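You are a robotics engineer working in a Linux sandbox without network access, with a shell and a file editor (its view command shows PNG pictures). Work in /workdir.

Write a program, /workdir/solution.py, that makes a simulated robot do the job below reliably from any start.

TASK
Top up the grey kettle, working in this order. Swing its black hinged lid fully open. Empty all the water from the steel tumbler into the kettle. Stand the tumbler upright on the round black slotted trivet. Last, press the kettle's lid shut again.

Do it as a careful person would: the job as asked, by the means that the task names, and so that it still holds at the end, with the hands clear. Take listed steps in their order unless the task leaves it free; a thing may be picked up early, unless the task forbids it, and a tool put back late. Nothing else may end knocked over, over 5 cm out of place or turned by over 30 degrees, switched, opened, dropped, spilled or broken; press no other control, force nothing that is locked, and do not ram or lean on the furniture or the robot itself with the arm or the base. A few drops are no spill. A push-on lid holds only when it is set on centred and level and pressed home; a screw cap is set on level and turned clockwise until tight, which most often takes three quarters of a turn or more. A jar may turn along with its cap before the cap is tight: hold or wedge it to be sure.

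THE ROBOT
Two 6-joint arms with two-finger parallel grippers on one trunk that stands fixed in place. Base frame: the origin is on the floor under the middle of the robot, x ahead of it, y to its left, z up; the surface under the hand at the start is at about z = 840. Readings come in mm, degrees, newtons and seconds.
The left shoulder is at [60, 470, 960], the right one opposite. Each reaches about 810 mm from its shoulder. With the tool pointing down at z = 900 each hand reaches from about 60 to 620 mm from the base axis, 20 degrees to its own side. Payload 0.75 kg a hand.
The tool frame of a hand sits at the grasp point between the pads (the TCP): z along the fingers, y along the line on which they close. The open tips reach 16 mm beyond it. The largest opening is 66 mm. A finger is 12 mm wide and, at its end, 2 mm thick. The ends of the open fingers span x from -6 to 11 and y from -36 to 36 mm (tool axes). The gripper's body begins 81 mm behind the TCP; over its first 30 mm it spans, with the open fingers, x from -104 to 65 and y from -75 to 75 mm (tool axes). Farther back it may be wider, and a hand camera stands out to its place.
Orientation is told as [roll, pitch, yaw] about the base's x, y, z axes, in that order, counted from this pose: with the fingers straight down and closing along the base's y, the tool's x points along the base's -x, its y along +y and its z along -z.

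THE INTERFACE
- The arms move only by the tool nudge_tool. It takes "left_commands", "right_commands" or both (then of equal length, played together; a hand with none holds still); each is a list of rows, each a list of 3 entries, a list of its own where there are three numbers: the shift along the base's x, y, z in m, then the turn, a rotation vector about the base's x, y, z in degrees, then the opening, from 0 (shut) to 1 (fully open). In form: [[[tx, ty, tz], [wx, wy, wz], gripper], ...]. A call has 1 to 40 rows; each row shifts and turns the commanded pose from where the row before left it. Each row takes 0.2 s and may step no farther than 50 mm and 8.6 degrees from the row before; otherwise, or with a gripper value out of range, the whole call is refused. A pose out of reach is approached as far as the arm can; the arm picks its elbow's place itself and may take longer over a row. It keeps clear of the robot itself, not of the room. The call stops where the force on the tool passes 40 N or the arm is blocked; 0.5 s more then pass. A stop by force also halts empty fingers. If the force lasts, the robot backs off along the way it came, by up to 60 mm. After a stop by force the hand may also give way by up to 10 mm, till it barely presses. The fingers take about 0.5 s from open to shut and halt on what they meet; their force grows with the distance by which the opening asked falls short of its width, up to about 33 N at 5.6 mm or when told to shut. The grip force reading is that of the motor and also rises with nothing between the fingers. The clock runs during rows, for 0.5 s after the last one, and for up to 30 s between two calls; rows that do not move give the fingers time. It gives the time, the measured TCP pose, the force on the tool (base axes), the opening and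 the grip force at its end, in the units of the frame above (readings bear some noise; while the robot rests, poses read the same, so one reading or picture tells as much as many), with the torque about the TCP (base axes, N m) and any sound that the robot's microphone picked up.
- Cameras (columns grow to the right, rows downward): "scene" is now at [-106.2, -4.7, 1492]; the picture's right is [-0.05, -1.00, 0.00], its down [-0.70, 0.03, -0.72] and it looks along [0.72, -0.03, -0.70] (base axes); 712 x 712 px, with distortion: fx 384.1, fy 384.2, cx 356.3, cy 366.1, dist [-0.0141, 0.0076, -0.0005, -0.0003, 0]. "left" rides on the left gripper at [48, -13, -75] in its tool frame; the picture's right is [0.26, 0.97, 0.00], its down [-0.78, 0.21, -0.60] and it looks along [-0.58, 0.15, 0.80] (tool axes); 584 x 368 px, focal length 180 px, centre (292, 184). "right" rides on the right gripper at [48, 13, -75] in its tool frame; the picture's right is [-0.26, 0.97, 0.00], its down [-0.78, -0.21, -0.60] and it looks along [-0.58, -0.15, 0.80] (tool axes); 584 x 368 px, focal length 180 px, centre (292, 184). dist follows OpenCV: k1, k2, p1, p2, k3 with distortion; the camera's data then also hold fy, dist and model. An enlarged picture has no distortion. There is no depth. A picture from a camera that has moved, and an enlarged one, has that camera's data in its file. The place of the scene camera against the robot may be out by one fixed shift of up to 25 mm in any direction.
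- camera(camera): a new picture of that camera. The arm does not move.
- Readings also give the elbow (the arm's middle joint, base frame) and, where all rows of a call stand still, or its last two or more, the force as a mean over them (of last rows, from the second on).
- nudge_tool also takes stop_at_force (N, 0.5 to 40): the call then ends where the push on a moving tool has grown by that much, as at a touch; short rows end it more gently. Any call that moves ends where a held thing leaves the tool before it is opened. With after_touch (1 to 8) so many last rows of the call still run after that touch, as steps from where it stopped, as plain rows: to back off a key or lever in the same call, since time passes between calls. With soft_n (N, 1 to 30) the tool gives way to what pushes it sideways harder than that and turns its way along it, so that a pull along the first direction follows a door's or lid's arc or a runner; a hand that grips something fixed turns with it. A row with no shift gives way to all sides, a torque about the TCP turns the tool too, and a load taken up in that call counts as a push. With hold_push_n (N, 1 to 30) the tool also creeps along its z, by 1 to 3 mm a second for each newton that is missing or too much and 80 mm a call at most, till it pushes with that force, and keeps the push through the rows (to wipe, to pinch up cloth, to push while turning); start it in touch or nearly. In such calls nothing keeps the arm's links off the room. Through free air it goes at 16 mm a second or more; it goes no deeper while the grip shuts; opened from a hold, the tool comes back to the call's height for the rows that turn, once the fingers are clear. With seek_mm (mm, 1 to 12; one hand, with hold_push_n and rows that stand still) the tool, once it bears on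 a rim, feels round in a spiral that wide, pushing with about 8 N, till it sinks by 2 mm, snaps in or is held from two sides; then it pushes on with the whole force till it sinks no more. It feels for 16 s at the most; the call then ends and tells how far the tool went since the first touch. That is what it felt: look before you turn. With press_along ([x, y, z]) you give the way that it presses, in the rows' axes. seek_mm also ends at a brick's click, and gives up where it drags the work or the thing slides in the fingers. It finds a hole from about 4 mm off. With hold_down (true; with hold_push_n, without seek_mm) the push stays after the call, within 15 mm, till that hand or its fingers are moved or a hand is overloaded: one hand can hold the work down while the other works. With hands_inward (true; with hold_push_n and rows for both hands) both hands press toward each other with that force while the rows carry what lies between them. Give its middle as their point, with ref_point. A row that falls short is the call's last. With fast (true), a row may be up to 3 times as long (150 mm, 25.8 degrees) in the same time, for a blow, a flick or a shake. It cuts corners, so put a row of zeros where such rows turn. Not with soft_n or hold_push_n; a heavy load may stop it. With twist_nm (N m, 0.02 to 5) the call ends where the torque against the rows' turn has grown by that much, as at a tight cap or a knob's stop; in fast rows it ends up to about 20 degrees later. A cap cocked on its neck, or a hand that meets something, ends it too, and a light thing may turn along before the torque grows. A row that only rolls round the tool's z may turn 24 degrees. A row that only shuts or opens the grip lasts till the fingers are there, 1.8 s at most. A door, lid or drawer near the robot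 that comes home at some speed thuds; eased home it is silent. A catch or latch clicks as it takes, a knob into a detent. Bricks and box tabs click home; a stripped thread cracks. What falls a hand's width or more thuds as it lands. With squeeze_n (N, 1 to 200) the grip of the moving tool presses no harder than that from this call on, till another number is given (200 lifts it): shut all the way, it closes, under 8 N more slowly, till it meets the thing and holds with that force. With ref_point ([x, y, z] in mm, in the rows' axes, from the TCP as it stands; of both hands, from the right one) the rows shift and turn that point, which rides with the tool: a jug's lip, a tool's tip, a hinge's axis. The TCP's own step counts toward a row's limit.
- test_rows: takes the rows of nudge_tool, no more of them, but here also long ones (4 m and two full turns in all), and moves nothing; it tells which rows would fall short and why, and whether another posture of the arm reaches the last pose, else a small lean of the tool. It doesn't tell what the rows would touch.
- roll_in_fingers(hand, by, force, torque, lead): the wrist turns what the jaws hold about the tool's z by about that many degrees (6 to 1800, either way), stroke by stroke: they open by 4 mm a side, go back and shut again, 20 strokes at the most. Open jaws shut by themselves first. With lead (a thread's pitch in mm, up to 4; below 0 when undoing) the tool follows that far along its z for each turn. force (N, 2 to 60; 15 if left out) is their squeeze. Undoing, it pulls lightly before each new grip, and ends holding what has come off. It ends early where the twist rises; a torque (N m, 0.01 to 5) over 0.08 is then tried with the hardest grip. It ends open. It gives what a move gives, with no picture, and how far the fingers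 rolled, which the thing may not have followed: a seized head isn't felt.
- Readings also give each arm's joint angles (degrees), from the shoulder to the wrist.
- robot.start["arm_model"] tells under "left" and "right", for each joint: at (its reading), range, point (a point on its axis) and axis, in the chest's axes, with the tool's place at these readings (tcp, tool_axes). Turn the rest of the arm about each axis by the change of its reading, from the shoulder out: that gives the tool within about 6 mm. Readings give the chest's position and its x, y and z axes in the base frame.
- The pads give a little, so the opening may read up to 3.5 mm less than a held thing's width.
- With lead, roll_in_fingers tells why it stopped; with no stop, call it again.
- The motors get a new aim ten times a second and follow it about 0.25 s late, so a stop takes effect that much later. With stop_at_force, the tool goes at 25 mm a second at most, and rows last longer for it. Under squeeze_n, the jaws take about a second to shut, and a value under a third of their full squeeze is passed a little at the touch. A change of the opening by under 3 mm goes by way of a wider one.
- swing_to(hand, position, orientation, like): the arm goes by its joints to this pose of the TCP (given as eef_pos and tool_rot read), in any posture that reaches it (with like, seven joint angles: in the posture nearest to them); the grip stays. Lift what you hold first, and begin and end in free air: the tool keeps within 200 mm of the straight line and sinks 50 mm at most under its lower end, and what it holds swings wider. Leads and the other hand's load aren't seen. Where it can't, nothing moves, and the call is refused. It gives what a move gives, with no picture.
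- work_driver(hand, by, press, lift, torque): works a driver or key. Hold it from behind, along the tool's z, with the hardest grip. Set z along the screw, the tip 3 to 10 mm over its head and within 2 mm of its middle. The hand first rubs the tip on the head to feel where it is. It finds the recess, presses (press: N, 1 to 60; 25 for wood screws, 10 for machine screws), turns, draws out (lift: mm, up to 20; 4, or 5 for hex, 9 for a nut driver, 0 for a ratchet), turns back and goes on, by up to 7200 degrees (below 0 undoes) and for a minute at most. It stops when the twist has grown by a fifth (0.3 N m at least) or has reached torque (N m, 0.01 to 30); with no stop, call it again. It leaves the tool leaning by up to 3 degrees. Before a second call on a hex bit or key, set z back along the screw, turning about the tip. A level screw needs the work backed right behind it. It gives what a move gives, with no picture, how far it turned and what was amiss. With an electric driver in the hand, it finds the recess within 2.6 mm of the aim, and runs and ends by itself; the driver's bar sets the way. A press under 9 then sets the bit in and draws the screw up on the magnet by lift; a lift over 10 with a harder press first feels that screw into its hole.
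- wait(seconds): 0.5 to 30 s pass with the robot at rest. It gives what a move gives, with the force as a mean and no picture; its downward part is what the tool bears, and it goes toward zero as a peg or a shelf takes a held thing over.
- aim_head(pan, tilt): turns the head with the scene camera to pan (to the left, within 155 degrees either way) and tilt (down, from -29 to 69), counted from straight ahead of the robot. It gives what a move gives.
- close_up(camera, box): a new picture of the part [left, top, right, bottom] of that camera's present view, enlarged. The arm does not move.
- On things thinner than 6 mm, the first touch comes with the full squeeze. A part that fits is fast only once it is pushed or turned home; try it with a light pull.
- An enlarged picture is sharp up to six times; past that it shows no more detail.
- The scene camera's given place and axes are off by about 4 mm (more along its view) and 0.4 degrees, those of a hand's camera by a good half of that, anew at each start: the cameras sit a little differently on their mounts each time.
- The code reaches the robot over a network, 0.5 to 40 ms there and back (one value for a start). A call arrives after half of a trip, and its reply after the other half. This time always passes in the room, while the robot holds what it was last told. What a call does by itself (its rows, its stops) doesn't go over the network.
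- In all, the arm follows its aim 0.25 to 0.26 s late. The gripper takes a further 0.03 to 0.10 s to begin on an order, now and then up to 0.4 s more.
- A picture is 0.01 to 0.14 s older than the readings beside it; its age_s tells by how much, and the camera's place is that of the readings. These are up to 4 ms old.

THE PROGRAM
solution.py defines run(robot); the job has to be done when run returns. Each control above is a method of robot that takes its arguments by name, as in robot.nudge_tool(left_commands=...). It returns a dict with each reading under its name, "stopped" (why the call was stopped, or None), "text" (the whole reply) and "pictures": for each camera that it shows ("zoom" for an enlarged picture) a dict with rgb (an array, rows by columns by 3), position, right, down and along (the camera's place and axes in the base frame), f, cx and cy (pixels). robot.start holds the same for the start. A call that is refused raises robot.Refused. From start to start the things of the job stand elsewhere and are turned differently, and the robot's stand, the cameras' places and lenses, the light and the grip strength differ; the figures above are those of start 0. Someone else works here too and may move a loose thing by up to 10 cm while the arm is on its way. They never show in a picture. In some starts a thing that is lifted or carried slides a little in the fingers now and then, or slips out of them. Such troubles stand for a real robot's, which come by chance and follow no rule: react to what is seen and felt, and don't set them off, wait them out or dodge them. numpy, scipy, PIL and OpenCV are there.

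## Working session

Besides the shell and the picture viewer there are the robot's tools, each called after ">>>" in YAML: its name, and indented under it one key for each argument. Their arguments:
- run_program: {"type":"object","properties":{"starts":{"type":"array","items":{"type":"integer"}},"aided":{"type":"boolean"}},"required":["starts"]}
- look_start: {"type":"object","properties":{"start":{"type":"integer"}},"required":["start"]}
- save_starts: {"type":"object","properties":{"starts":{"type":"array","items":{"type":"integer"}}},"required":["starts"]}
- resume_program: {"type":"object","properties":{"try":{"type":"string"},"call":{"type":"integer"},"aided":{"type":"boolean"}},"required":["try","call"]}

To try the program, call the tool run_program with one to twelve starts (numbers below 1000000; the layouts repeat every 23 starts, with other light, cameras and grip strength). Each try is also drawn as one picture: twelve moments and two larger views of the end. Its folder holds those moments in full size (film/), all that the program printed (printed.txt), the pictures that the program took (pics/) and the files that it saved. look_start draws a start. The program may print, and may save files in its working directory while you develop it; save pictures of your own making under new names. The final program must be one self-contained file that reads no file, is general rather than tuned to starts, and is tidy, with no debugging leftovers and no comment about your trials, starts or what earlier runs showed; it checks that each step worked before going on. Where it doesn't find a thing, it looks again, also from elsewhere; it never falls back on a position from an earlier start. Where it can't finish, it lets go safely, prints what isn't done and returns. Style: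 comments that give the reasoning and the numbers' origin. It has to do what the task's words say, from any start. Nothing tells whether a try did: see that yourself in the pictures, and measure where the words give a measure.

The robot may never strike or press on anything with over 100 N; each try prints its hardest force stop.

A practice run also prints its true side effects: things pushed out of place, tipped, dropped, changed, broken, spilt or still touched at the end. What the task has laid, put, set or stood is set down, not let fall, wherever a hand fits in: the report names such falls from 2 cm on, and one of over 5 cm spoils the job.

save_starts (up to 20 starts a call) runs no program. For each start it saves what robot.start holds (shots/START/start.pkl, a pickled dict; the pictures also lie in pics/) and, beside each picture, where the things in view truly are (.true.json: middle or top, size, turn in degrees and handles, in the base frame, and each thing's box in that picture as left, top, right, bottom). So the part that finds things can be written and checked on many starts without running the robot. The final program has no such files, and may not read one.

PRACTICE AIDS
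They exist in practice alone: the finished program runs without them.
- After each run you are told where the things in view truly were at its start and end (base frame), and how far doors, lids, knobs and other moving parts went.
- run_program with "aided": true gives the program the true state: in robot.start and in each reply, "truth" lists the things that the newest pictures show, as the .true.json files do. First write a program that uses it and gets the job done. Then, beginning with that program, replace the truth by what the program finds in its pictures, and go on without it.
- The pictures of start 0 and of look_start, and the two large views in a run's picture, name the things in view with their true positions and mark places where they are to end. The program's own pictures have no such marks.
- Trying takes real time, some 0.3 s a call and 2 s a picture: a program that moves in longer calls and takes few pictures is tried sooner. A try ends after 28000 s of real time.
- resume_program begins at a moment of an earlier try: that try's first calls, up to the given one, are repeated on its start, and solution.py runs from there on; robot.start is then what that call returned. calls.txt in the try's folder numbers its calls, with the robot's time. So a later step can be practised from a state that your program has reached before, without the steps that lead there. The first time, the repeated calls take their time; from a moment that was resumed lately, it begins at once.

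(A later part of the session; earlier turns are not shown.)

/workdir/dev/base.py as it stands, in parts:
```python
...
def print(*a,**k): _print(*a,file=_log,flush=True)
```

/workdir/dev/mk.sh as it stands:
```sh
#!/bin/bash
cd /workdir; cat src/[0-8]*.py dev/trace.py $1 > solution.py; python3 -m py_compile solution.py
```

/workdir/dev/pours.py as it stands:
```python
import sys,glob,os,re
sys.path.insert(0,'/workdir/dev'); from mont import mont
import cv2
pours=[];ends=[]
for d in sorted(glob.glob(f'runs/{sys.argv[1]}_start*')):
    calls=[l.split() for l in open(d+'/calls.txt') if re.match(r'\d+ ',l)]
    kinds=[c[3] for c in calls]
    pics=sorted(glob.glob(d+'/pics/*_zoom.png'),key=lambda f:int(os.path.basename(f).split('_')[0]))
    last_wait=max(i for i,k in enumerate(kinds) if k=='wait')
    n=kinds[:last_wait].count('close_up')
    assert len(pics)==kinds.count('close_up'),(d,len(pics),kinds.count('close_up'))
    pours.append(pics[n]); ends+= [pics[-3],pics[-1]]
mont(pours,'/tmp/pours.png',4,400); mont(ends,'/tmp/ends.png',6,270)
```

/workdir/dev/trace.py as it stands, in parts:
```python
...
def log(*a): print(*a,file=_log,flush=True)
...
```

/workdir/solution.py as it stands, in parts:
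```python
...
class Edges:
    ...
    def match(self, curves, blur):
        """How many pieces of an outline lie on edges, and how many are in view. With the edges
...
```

View /tmp/m.png

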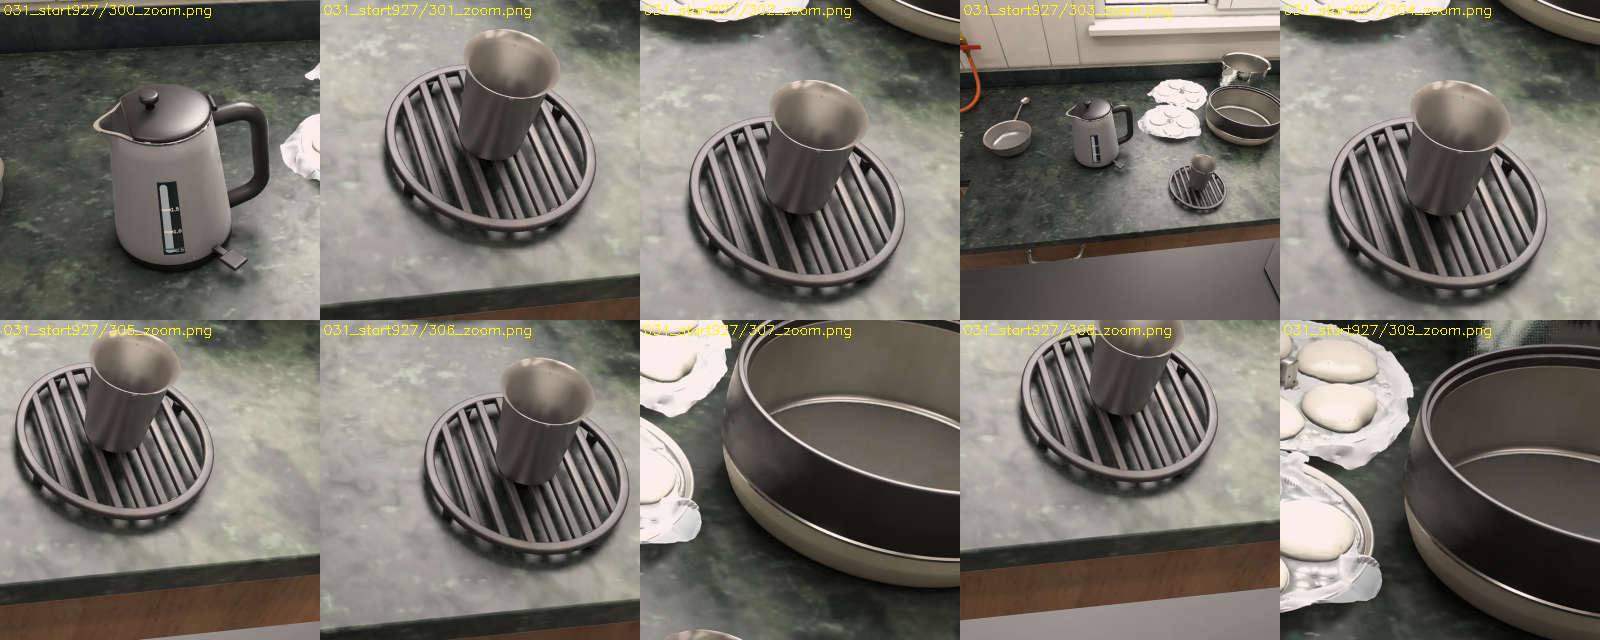

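>>> run_program:
  starts: [931,932,933,934,935,936,937,939,940,941,942]

```text
start 931: the program ran to its end; ended at 310 s after 224 calls; force stops 0; side effects: none; picture: runs/032_start931/film.png
truly, at the start (base frame, mm): kettle lid middle [524.0, 223.0, 1039.0], turned to -0.0 degrees (shut 0.0, open 82.0); steel tumbler middle [268.0, 110.0, 888.0], turned 104.0 degrees; kettle middle [551.0, 215.0, 938.0], turned -15.0 degrees; trivet top [460.0, -130.0, 858.0], turned -90.0 degrees; water bowl middle [620.0, 450.0, 872.0], turned -90.0 degrees
truly, at the end (base frame, mm): kettle lid middle [524.0, 222.0, 1039.0], turned to -0.0 degrees (shut 0.0, open 82.0); steel tumbler middle [459.0, -133.0, 906.0], turned 141.0 degrees; kettle middle [551.0, 215.0, 938.0], turned -15.0 degrees; trivet top [460.0, -130.0, 858.0], turned -90.0 degrees; water bowl middle [620.0, 450.0, 872.0], turned -90.0 degrees
truly, parts that move: kettle lid turns from 0 (shut) to 82 (open) degrees: -0 at the start, -0 to 82 on the way, -0 at the end; kettle switch turns from 0 (shut) to 14 (open) degrees: -0 at the start, -0 to -0 on the way, 0 at the end; top drawer slides from 0 (shut) to 465 (open) mm: 0 at the start, 0 to 0 on the way, 0 at the end; gas cock turns from 0 (shut) to 90 (open) degrees: -0 at the start, -0 to -0 on the way, -0 at the end; second drawer slides from 0 (shut) to 465 (open) mm: 0 at the start, 0 to 0 on the way, 0 at the end
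Done.

start 932: the program ran to its end; ended at 296 s after 213 calls; force stops 0; side effects: none; picture: runs/032_start932/film.png
truly, at the start (base frame, mm): kettle lid middle [541.0, 105.0, 1039.0], turned to -0.0 degrees (shut 0.0, open 82.0); steel tumbler middle [323.0, 121.0, 888.0], turned -37.0 degrees; kettle middle [541.0, 133.0, 938.0], turned 91.0 degrees; trivet top [438.0, -115.0, 858.0], turned -104.0 degrees; water bowl middle [620.0, 500.0, 872.0], turned -90.0 degrees
truly, at the end (base frame, mm): kettle lid middle [541.0, 105.0, 1039.0], turned to -0.0 degrees (shut 0.0, open 82.0); steel tumbler middle [440.0, -118.0, 906.0], turned -74.0 degrees; kettle middle [541.0, 133.0, 938.0], turned 91.0 degrees; trivet top [438.0, -115.0, 858.0], turned -104.0 degrees; water bowl middle [620.0, 500.0, 872.0], turned -90.0 degrees
truly, parts that move: kettle lid turns from 0 (shut) to 82 (open) degrees: -0 at the start, -0 to 82 on the way, -0 at the end; top drawer slides from 0 (shut) to 465 (open) mm: 0 at the start, 0 to 0 on the way, 0 at the end; kettle switch turns from 0 (shut) to 14 (open) degrees: -0 at the start, -0 to -0 on the way, -0 at the end; second drawer slides from 0 (shut) to 465 (open) mm: 0 at the start, 0 to 0 on the way, 0 at the end
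Done.

start 933: the program ran to its end; ended at 290 s after 206 calls; force stops 0; side effects: none; picture: runs/032_start933/film.png
truly, at the start (base frame, mm): kettle lid middle [633.0, 183.0, 1039.0], turned to -0.0 degrees (shut 0.0, open 82.0); steel tumbler middle [436.0, 110.0, 888.0], turned 45.0 degrees; kettle middle [656.0, 199.0, 938.0], turned 37.0 degrees; trivet top [378.0, -134.0, 858.0], turned 113.0 degrees; water bowl middle [620.0, 500.0, 872.0], turned -90.0 degrees
truly, at the end (base frame, mm): kettle lid middle [634.0, 183.0, 1039.0], turned to -0.0 degrees (shut 0.0, open 82.0); steel tumbler middle [381.0, -132.0, 906.0], turned 26.0 degrees; kettle middle [657.0, 199.0, 938.0], turned 36.0 degrees; trivet top [378.0, -134.0, 858.0], turned 113.0 degrees; water bowl middle [620.0, 500.0, 872.0], turned -90.0 degrees
truly, parts that move: kettle lid turns from 0 (shut) to 82 (open) degrees: -0 at the start, -0 to 82 on the way, -0 at the end; top drawer slides from 0 (shut) to 465 (open) mm: 0 at the start, 0 to 0 on the way, 0 at the end; kettle switch turns from 0 (shut) to 14 (open) degrees: -0 at the start, -0 to -0 on the way, 0 at the end; second drawer slides from 0 (shut) to 465 (open) mm: 0 at the start, 0 to 0 on the way, 0 at the end
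Done.

start 934: the program ran to its end; ended at 303 s after 235 calls; force stops 0; side effects: none; picture: runs/032_start934/film.png
truly, at the start (base frame, mm): kettle lid middle [617.0, 210.0, 1039.0], turned to -0.0 degrees (shut 0.0, open 82.0); steel tumbler middle [347.0, 83.0, 888.0], turned 30.0 degrees; kettle middle [602.0, 233.0, 938.0], turned 123.0 degrees; trivet top [352.0, -138.0, 858.0], turned 99.0 degrees; water bowl middle [620.0, 500.0, 872.0], turned -90.0 degrees
truly, at the end (base frame, mm): kettle lid middle [617.0, 209.0, 1039.0], turned to -0.0 degrees (shut 0.0, open 82.0); steel tumbler middle [353.0, -139.0, 906.0], turned 19.0 degrees; kettle middle [602.0, 233.0, 938.0], turned 124.0 degrees; trivet top [352.0, -138.0, 858.0], turned 99.0 degrees; water bowl middle [620.0, 500.0, 872.0], turned -90.0 degrees
truly, parts that move: kettle lid turns from 0 (shut) to 82 (open) degrees: -0 at the start, -0 to 82 on the way, -0 at the end; kettle switch turns from 0 (shut) to 14 (open) degrees: -0 at the start, -0 to -0 on the way, 0 at the end; top drawer slides from 0 (shut) to 465 (open) mm: 0 at the start, 0 to 0 on the way, 0 at the end; second drawer slides from 0 (shut) to 465 (open) mm: 0 at the start, 0 to 0 on the way, 0 at the end
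Done.

start 935: the program ran to its end; ended at 300 s after 218 calls; force stops 0; side effects: none; picture: runs/032_start935/film.png
truly, at the start (base frame, mm): kettle lid middle [446.0, 59.0, 1039.0], turned to -0.0 degrees (shut 0.0, open 82.0); steel tumbler middle [362.0, -110.0, 888.0], turned -26.0 degrees; kettle middle [449.0, 87.0, 938.0], turned 85.0 degrees; trivet top [399.0, -296.0, 858.0], turned 83.0 degrees; trivet middle [399.0, -296.0, 849.0], turned 83.0 degrees; small steel bowl middle [580.0, 600.0, 858.0], turned -90.0 degrees; water bowl middle [620.0, 350.0, 872.0], turned -90.0 degrees
truly, at the end (base frame, mm): kettle lid middle [446.0, 60.0, 1039.0], turned to -0.0 degrees (shut 0.0, open 82.0); steel tumbler middle [403.0, -298.0, 906.0], turned -50.0 degrees; kettle middle [449.0, 88.0, 938.0], turned 85.0 degrees; trivet top [399.0, -296.0, 858.0], turned 83.0 degrees; trivet middle [399.0, -296.0, 849.0], turned 83.0 degrees; small steel bowl middle [580.0, 600.0, 858.0], turned -90.0 degrees; water bowl middle [620.0, 350.0, 872.0], turned -90.0 degrees
truly, parts that move: kettle lid turns from 0 (shut) to 82 (open) degrees: -0 at the start, -0 to 82 on the way, -0 at the end; top drawer slides from 0 (shut) to 465 (open) mm: 0 at the start, 0 to 0 on the way, 0 at the end; kettle switch turns from 0 (shut) to 14 (open) degrees: -0 at the start, -0 to -0 on the way, 0 at the end; gas cock turns from 0 (shut) to 90 (open) degrees: -0 at the start, -0 to -0 on the way, -0 at the end; right burner knob turns from 0 (shut) to 170 (open) degrees: 0 at the start, 0 to 0 on the way, 0 at the end; second drawer slides from 0 (shut) to 465 (open) mm: 0 at the start, 0 to 0 on the way, 0 at the end
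Done.

start 936: the program ran to its end; ended at 325 s after 240 calls; force stops 0; side effects: none; picture: runs/032_start936/film.png
truly, at the start (base frame, mm): kettle lid middle [395.0, 38.0, 1039.0], turned to -0.0 degrees (shut 0.0, open 82.0); steel tumbler middle [283.0, -161.0, 888.0], turned 150.0 degrees; kettle middle [390.0, 66.0, 938.0], turned 101.0 degrees; trivet top [340.0, -361.0, 858.0], turned -103.0 degrees; trivet middle [340.0, -361.0, 849.0], turned -103.0 degrees; small steel bowl middle [580.0, 550.0, 858.0], turned -90.0 degrees
truly, at the end (base frame, mm): kettle lid middle [395.0, 40.0, 1039.0], turned to -0.0 degrees (shut 0.0, open 82.0); steel tumbler middle [342.0, -361.0, 906.0], turned -158.0 degrees; kettle middle [390.0, 67.0, 938.0], turned 102.0 degrees; trivet top [340.0, -361.0, 858.0], turned -103.0 degrees; trivet middle [340.0, -361.0, 849.0], turned -103.0 degrees; small steel bowl middle [580.0, 550.0, 858.0], turned -90.0 degrees
truly, parts that move: kettle lid turns from 0 (shut) to 82 (open) degrees: -0 at the start, -0 to 82 on the way, -0 at the end; kettle switch turns from 0 (shut) to 14 (open) degrees: -0 at the start, -0 to -0 on the way, 0 at the end; top drawer slides from 0 (shut) to 465 (open) mm: 0 at the start, 0 to 0 on the way, 0 at the end; gas cock turns from 0 (shut) to 90 (open) degrees: -0 at the start, -0 to -0 on the way, -0 at the end; right burner knob turns from 0 (shut) to 170 (open) degrees: 0 at the start, 0 to 0 on the way, 0 at the end; second drawer slides from 0 (shut) to 465 (open) mm: 0 at the start, 0 to 0 on the way, 0 at the end
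Done.

start 937: the program ran to its end; ended at 293 s after 218 calls; force stops 0; side effects: none; picture: runs/032_start937/film.png
truly, at the start (base frame, mm): kettle lid middle [357.0, 87.0, 1039.0], turned to -0.0 degrees (shut 0.0, open 82.0); steel tumbler middle [282.0, -185.0, 888.0], turned -103.0 degrees; kettle middle [380.0, 102.0, 938.0], turned 34.0 degrees; trivet top [460.0, -180.0, 858.0], turned -90.0 degrees; water bowl middle [620.0, 400.0, 872.0], turned -90.0 degrees; trivet middle [460.0, -180.0, 849.0], turned -90.0 degrees
truly, at the end (base frame, mm): kettle lid middle [357.0, 87.0, 1039.0], turned to -0.0 degrees (shut 0.0, open 82.0); steel tumbler middle [459.0, -177.0, 906.0], turned -82.0 degrees; kettle middle [380.0, 103.0, 938.0], turned 34.0 degrees; trivet top [460.0, -180.0, 858.0], turned -90.0 degrees; water bowl middle [620.0, 400.0, 872.0], turned -90.0 degrees; small steel bowl middle [580.0, 650.0, 858.0], turned -90.0 degrees
truly, parts that move: kettle lid turns from 0 (shut) to 82 (open) degrees: -0 at the start, -0 to 82 on the way, -0 at the end; kettle switch turns from 0 (shut) to 14 (open) degrees: -0 at the start, -0 to -0 on the way, 0 at the end; top drawer slides from 0 (shut) to 465 (open) mm: 0 at the start, 0 to 0 on the way, 0 at the end; right burner knob turns from 0 (shut) to 170 (open) degrees: 0 at the start, 0 to 0 on the way, 0 at the end; gas cock turns from 0 (shut) to 90 (open) degrees: -0 at the start, -0 to -0 on the way, -0 at the end; left steelware cupboard door turns from 0 (shut) to 108 (open) degrees: 0 at the start, 0 to 0 on the way, 0 at the end
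Done.

start 939: the program ran to its end; ended at 307 s after 227 calls; force stops 0; side effects: none; picture: runs/032_start939/film.png
truly, at the start (base frame, mm): kettle lid middle [436.0, 74.0, 1039.0], turned to -0.0 degrees (shut 0.0, open 82.0); steel tumbler middle [265.0, -168.0, 888.0], turned -104.0 degrees; kettle middle [449.0, 49.0, 938.0], turned -62.0 degrees; trivet top [365.0, -329.0, 858.0], turned 84.0 degrees; trivet middle [365.0, -329.0, 849.0], turned 84.0 degrees; small steel bowl middle [580.0, 550.0, 858.0], turned -90.0 degrees
truly, at the end (base frame, mm): kettle lid middle [436.0, 75.0, 1039.0], turned to -0.0 degrees (shut 0.0, open 82.0); steel tumbler middle [368.0, -333.0, 906.0], turned -60.0 degrees; kettle middle [448.0, 50.0, 938.0], turned -63.0 degrees; trivet top [365.0, -329.0, 858.0], turned 84.0 degrees; trivet middle [365.0, -329.0, 849.0], turned 84.0 degrees; small steel bowl middle [580.0, 550.0, 858.0], turned -90.0 degrees
truly, parts that move: kettle lid turns from 0 (shut) to 82 (open) degrees: -0 at the start, -0 to 82 on the way, -0 at the end; kettle switch turns from 0 (shut) to 14 (open) degrees: -0 at the start, -0 to -0 on the way, 0 at the end; top drawer slides from 0 (shut) to 465 (open) mm: 0 at the start, 0 to 0 on the way, 0 at the end; right burner knob turns from 0 (shut) to 170 (open) degrees: 0 at the start, 0 to 0 on the way, 0 at the end; gas cock turns from 0 (shut) to 90 (open) degrees: -0 at the start, -0 to -0 on the way, -0 at the end
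Done.

start 940: the program ran to its end; ended at 292 s after 217 calls; force stops 0; side effects: none; picture: runs/032_start940/film.png
truly, at the start (base frame, mm): kettle lid middle [446.0, 91.0, 1039.0], turned to -0.0 degrees (shut 0.0, open 82.0); steel tumbler middle [287.0, -81.0, 888.0], turned -180.0 degrees; kettle middle [470.0, 106.0, 938.0], turned 32.0 degrees; trivet top [420.0, -232.0, 858.0], turned 2.0 degrees; trivet middle [420.0, -232.0, 849.0], turned 2.0 degrees; water bowl middle [620.0, 400.0, 872.0], turned -90.0 degrees
truly, at the end (base frame, mm): kettle lid middle [447.0, 92.0, 1039.0], turned to -0.0 degrees (shut 0.0, open 82.0); steel tumbler middle [421.0, -233.0, 906.0], turned 123.0 degrees; kettle middle [471.0, 106.0, 938.0], turned 31.0 degrees; trivet top [420.0, -232.0, 858.0], turned 2.0 degrees; trivet middle [420.0, -232.0, 849.0], turned 2.0 degrees; water bowl middle [620.0, 400.0, 872.0], turned -90.0 degrees; small steel bowl middle [580.0, 650.0, 858.0], turned -90.0 degrees
truly, parts that move: kettle lid turns from 0 (shut) to 82 (open) degrees: -0 at the start, -0 to 82 on the way, -0 at the end; kettle switch turns from 0 (shut) to 14 (open) degrees: -0 at the start, -0 to -0 on the way, 0 at the end; top drawer slides from 0 (shut) to 465 (open) mm: 0 at the start, 0 to 0 on the way, 0 at the end; gas cock turns from 0 (shut) to 90 (open) degrees: -0 at the start, -0 to -0 on the way, -0 at the end
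Done.

start 941: the program ran to its end; ended at 287 s after 207 calls; force stops 0; side effects: none; picture: runs/032_start941/film.png
truly, at the start (base frame, mm): kettle lid middle [508.0, 48.0, 1039.0], turned to -0.0 degrees (shut 0.0, open 82.0); steel tumbler middle [304.0, -95.0, 888.0], turned -32.0 degrees; kettle middle [534.0, 37.0, 938.0], turned -23.0 degrees; trivet top [460.0, -280.0, 858.0], turned -90.0 degrees; trivet middle [460.0, -280.0, 849.0], turned -90.0 degrees; small steel bowl middle [580.0, 550.0, 858.0], turned -90.0 degrees
truly, at the end (base frame, mm): kettle lid middle [509.0, 48.0, 1039.0], turned to -0.0 degrees (shut 0.0, open 82.0); steel tumbler middle [461.0, -278.0, 906.0], turned -63.0 degrees; kettle middle [534.0, 37.0, 938.0], turned -23.0 degrees; trivet top [460.0, -280.0, 858.0], turned -90.0 degrees; trivet middle [460.0, -280.0, 849.0], turned -90.0 degrees; small steel bowl middle [580.0, 550.0, 858.0], turned -90.0 degrees
truly, parts that move: kettle lid turns from 0 (shut) to 82 (open) degrees: -0 at the start, -0 to 82 on the way, -0 at the end; kettle switch turns from 0 (shut) to 14 (open) degrees: -0 at the start, -0 to -0 on the way, 0 at the end; top drawer slides from 0 (shut) to 465 (open) mm: 0 at the start, 0 to 0 on the way, 0 at the end; right burner knob turns from 0 (shut) to 170 (open) degrees: 0 at the start, 0 to 0 on the way, 0 at the end; gas cock turns from 0 (shut) to 90 (open) degrees: -0 at the start, -0 to -0 on the way, -0 at the end; second drawer slides from 0 (shut) to 465 (open) mm: 0 at the start, 0 to 0 on the way, 0 at the end
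Done.

start 942: the program ran to its end; ended at 285 s after 211 calls; force stops 0; side effects: none; picture: runs/032_start942/film.png
truly, at the start (base frame, mm): kettle lid middle [533.0, 91.0, 1039.0], turned to -0.0 degrees (shut 0.0, open 82.0); steel tumbler middle [334.0, 7.0, 888.0], turned -91.0 degrees; kettle middle [559.0, 100.0, 938.0], turned 20.0 degrees; trivet top [496.0, -202.0, 858.0], turned 34.0 degrees
truly, at the end (base frame, mm): kettle lid middle [533.0, 90.0, 1039.0], turned to -0.0 degrees (shut 0.0, open 82.0); steel tumbler middle [499.0, -201.0, 906.0], turned -120.0 degrees; kettle middle [559.0, 100.0, 938.0], turned 21.0 degrees; trivet top [496.0, -202.0, 858.0], turned 35.0 degrees
truly, parts that move: kettle lid turns from 0 (shut) to 82 (open) degrees: -0 at the start, -0 to 82 on the way, -0 at the end; kettle switch turns from 0 (shut) to 14 (open) degrees: -0 at the start, -0 to -0 on the way, 0 at the end; top drawer slides from 0 (shut) to 465 (open) mm: 0 at the start, 0 to 0 on the way, 0 at the end; right burner knob turns from 0 (shut) to 170 (open) degrees: 0 at the start, 0 to 0 on the way, 0 at the end; second drawer slides from 0 (shut) to 465 (open) mm: 0 at the start, 0 to 0 on the way, 0 at the end
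Done.
```

```bash
cd /workdir && python3 dev/pours.py 032; cat runs/032_*/printed.txt | sort | uniq -c
```

```text
     11 Done.
```

View /tmp/pours.png

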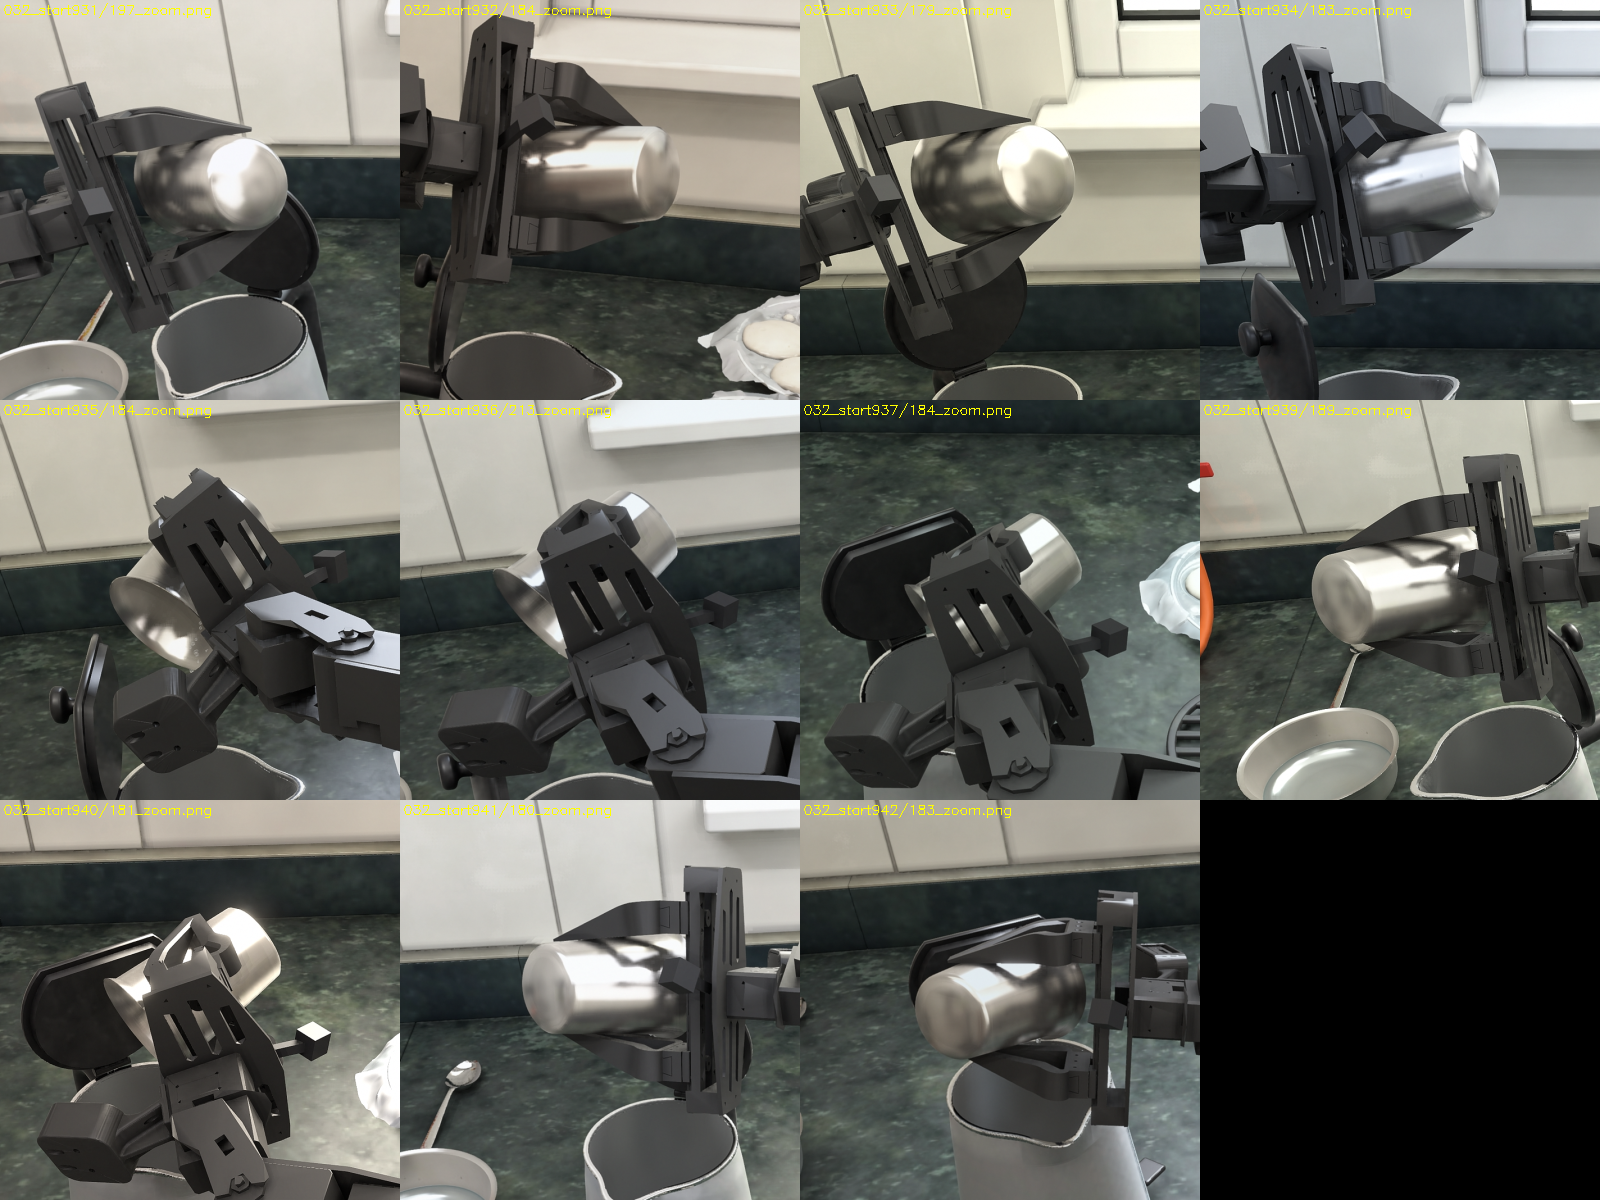

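View /tmp/ends.png

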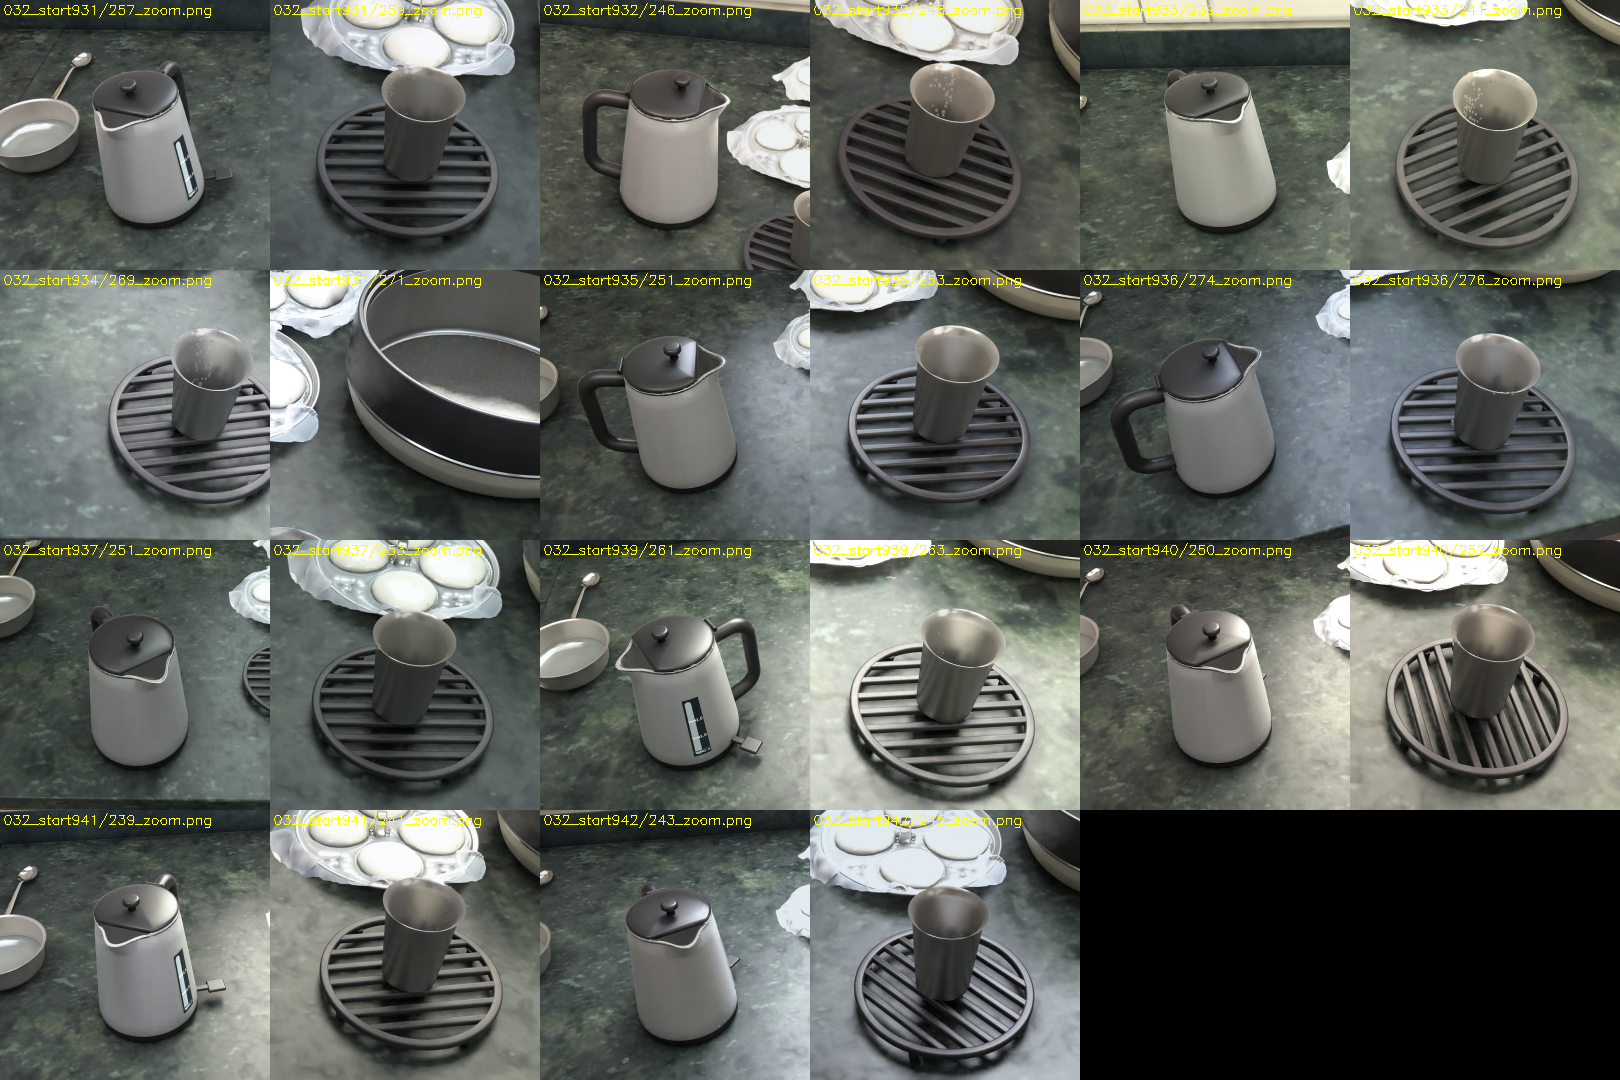

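```bash
cd /workdir && cp solution.py /workdir/dev/final_v1.py && python3 - <<'EOF'
import glob,re,numpy as np,collections
R=collections.defaultdict(list)
for f in sorted(glob.glob('runs/02[5-9]_*/log.txt')+glob.glob('runs/030_*/log.txt')):
    L=open(f).read().split('\n'); buf=[]
    for l in L:
        m=re.match(r'\s+q (\w+) \[(.*?)\] (\S+) ?(\w*)',l)
        if m: buf.append((m[1],np.array(m[2].split(),float),None if m[3]=='None' else float(m[3]),m[4])); continue
        if l.startswith('  look'):
            for n in ('Kettle','Trivet','Tumbler'):
                q=[(b[2],b[1][2]) for b in buf if b[0]==n and b[2] is not None and not b[3]]
                if q:
                    v,z=max(q); R[n+(' on trivet' if n=='Tumbler' and z>850 else '')].append((v,f.split('/')[1]))
        if not l.startswith('      '): buf=[]
for k,v in R.items():
    v.sort(); print(k,len(v),np.percentile([a for a,_ in v],[0,1,5,25,50,100]),v[:8])
EOF
(cat dev/inject.py; echo "KINDS=['swivel','pour','trivet']") > /tmp/x.py; dev/mk.sh /tmp/x.py; tail -3 solution.py
```

```text
Kettle 444 [0.45   0.52   0.5315 0.59   0.63   0.75  ] [(0.45, '025_start54'), (0.46, '026_start77'), (0.51, '025_start39'), (0.51, '028_start3'), (0.52, '025_start39'), (0.52, '026_start46'), (0.52, '027_start62'), (0.52, '027_start62')]
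Trivet 444 [0.39   0.5029 0.56   0.61   0.66   0.79  ] [(0.39, '026_start77'), (0.47, '025_start54'), (0.49, '026_start47'), (0.49, '030_start1'), (0.49, '030_start4'), (0.52, '028_start8'), (0.52, '030_start8'), (0.53, '027_start67')]
Tumbler 230 [0.32   0.4    0.4645 0.5    0.52   0.6   ] [(0.32, '026_start77'), (0.33, '025_start54'), (0.4, '028_start8'), (0.4, '030_start8'), (0.46, '026_start46'), (0.46, '026_start51'), (0.46, '026_start51'), (0.46, '026_start51')]
Tumbler on trivet 189 [0.4  0.4  0.45 0.49 0.51 0.58] [(0.4, '025_start54'), (0.4, '025_start54'), (0.4, '025_start54'), (0.42, '029_start13'), (0.42, '029_start13'), (0.42, '029_start13'), (0.42, '029_start13'), (0.44, '028_start13')]
    Job.fetch=f2; Job.set_aside=a2
    _run2(robot)
KINDS=['swivel','pour','trivet']
```

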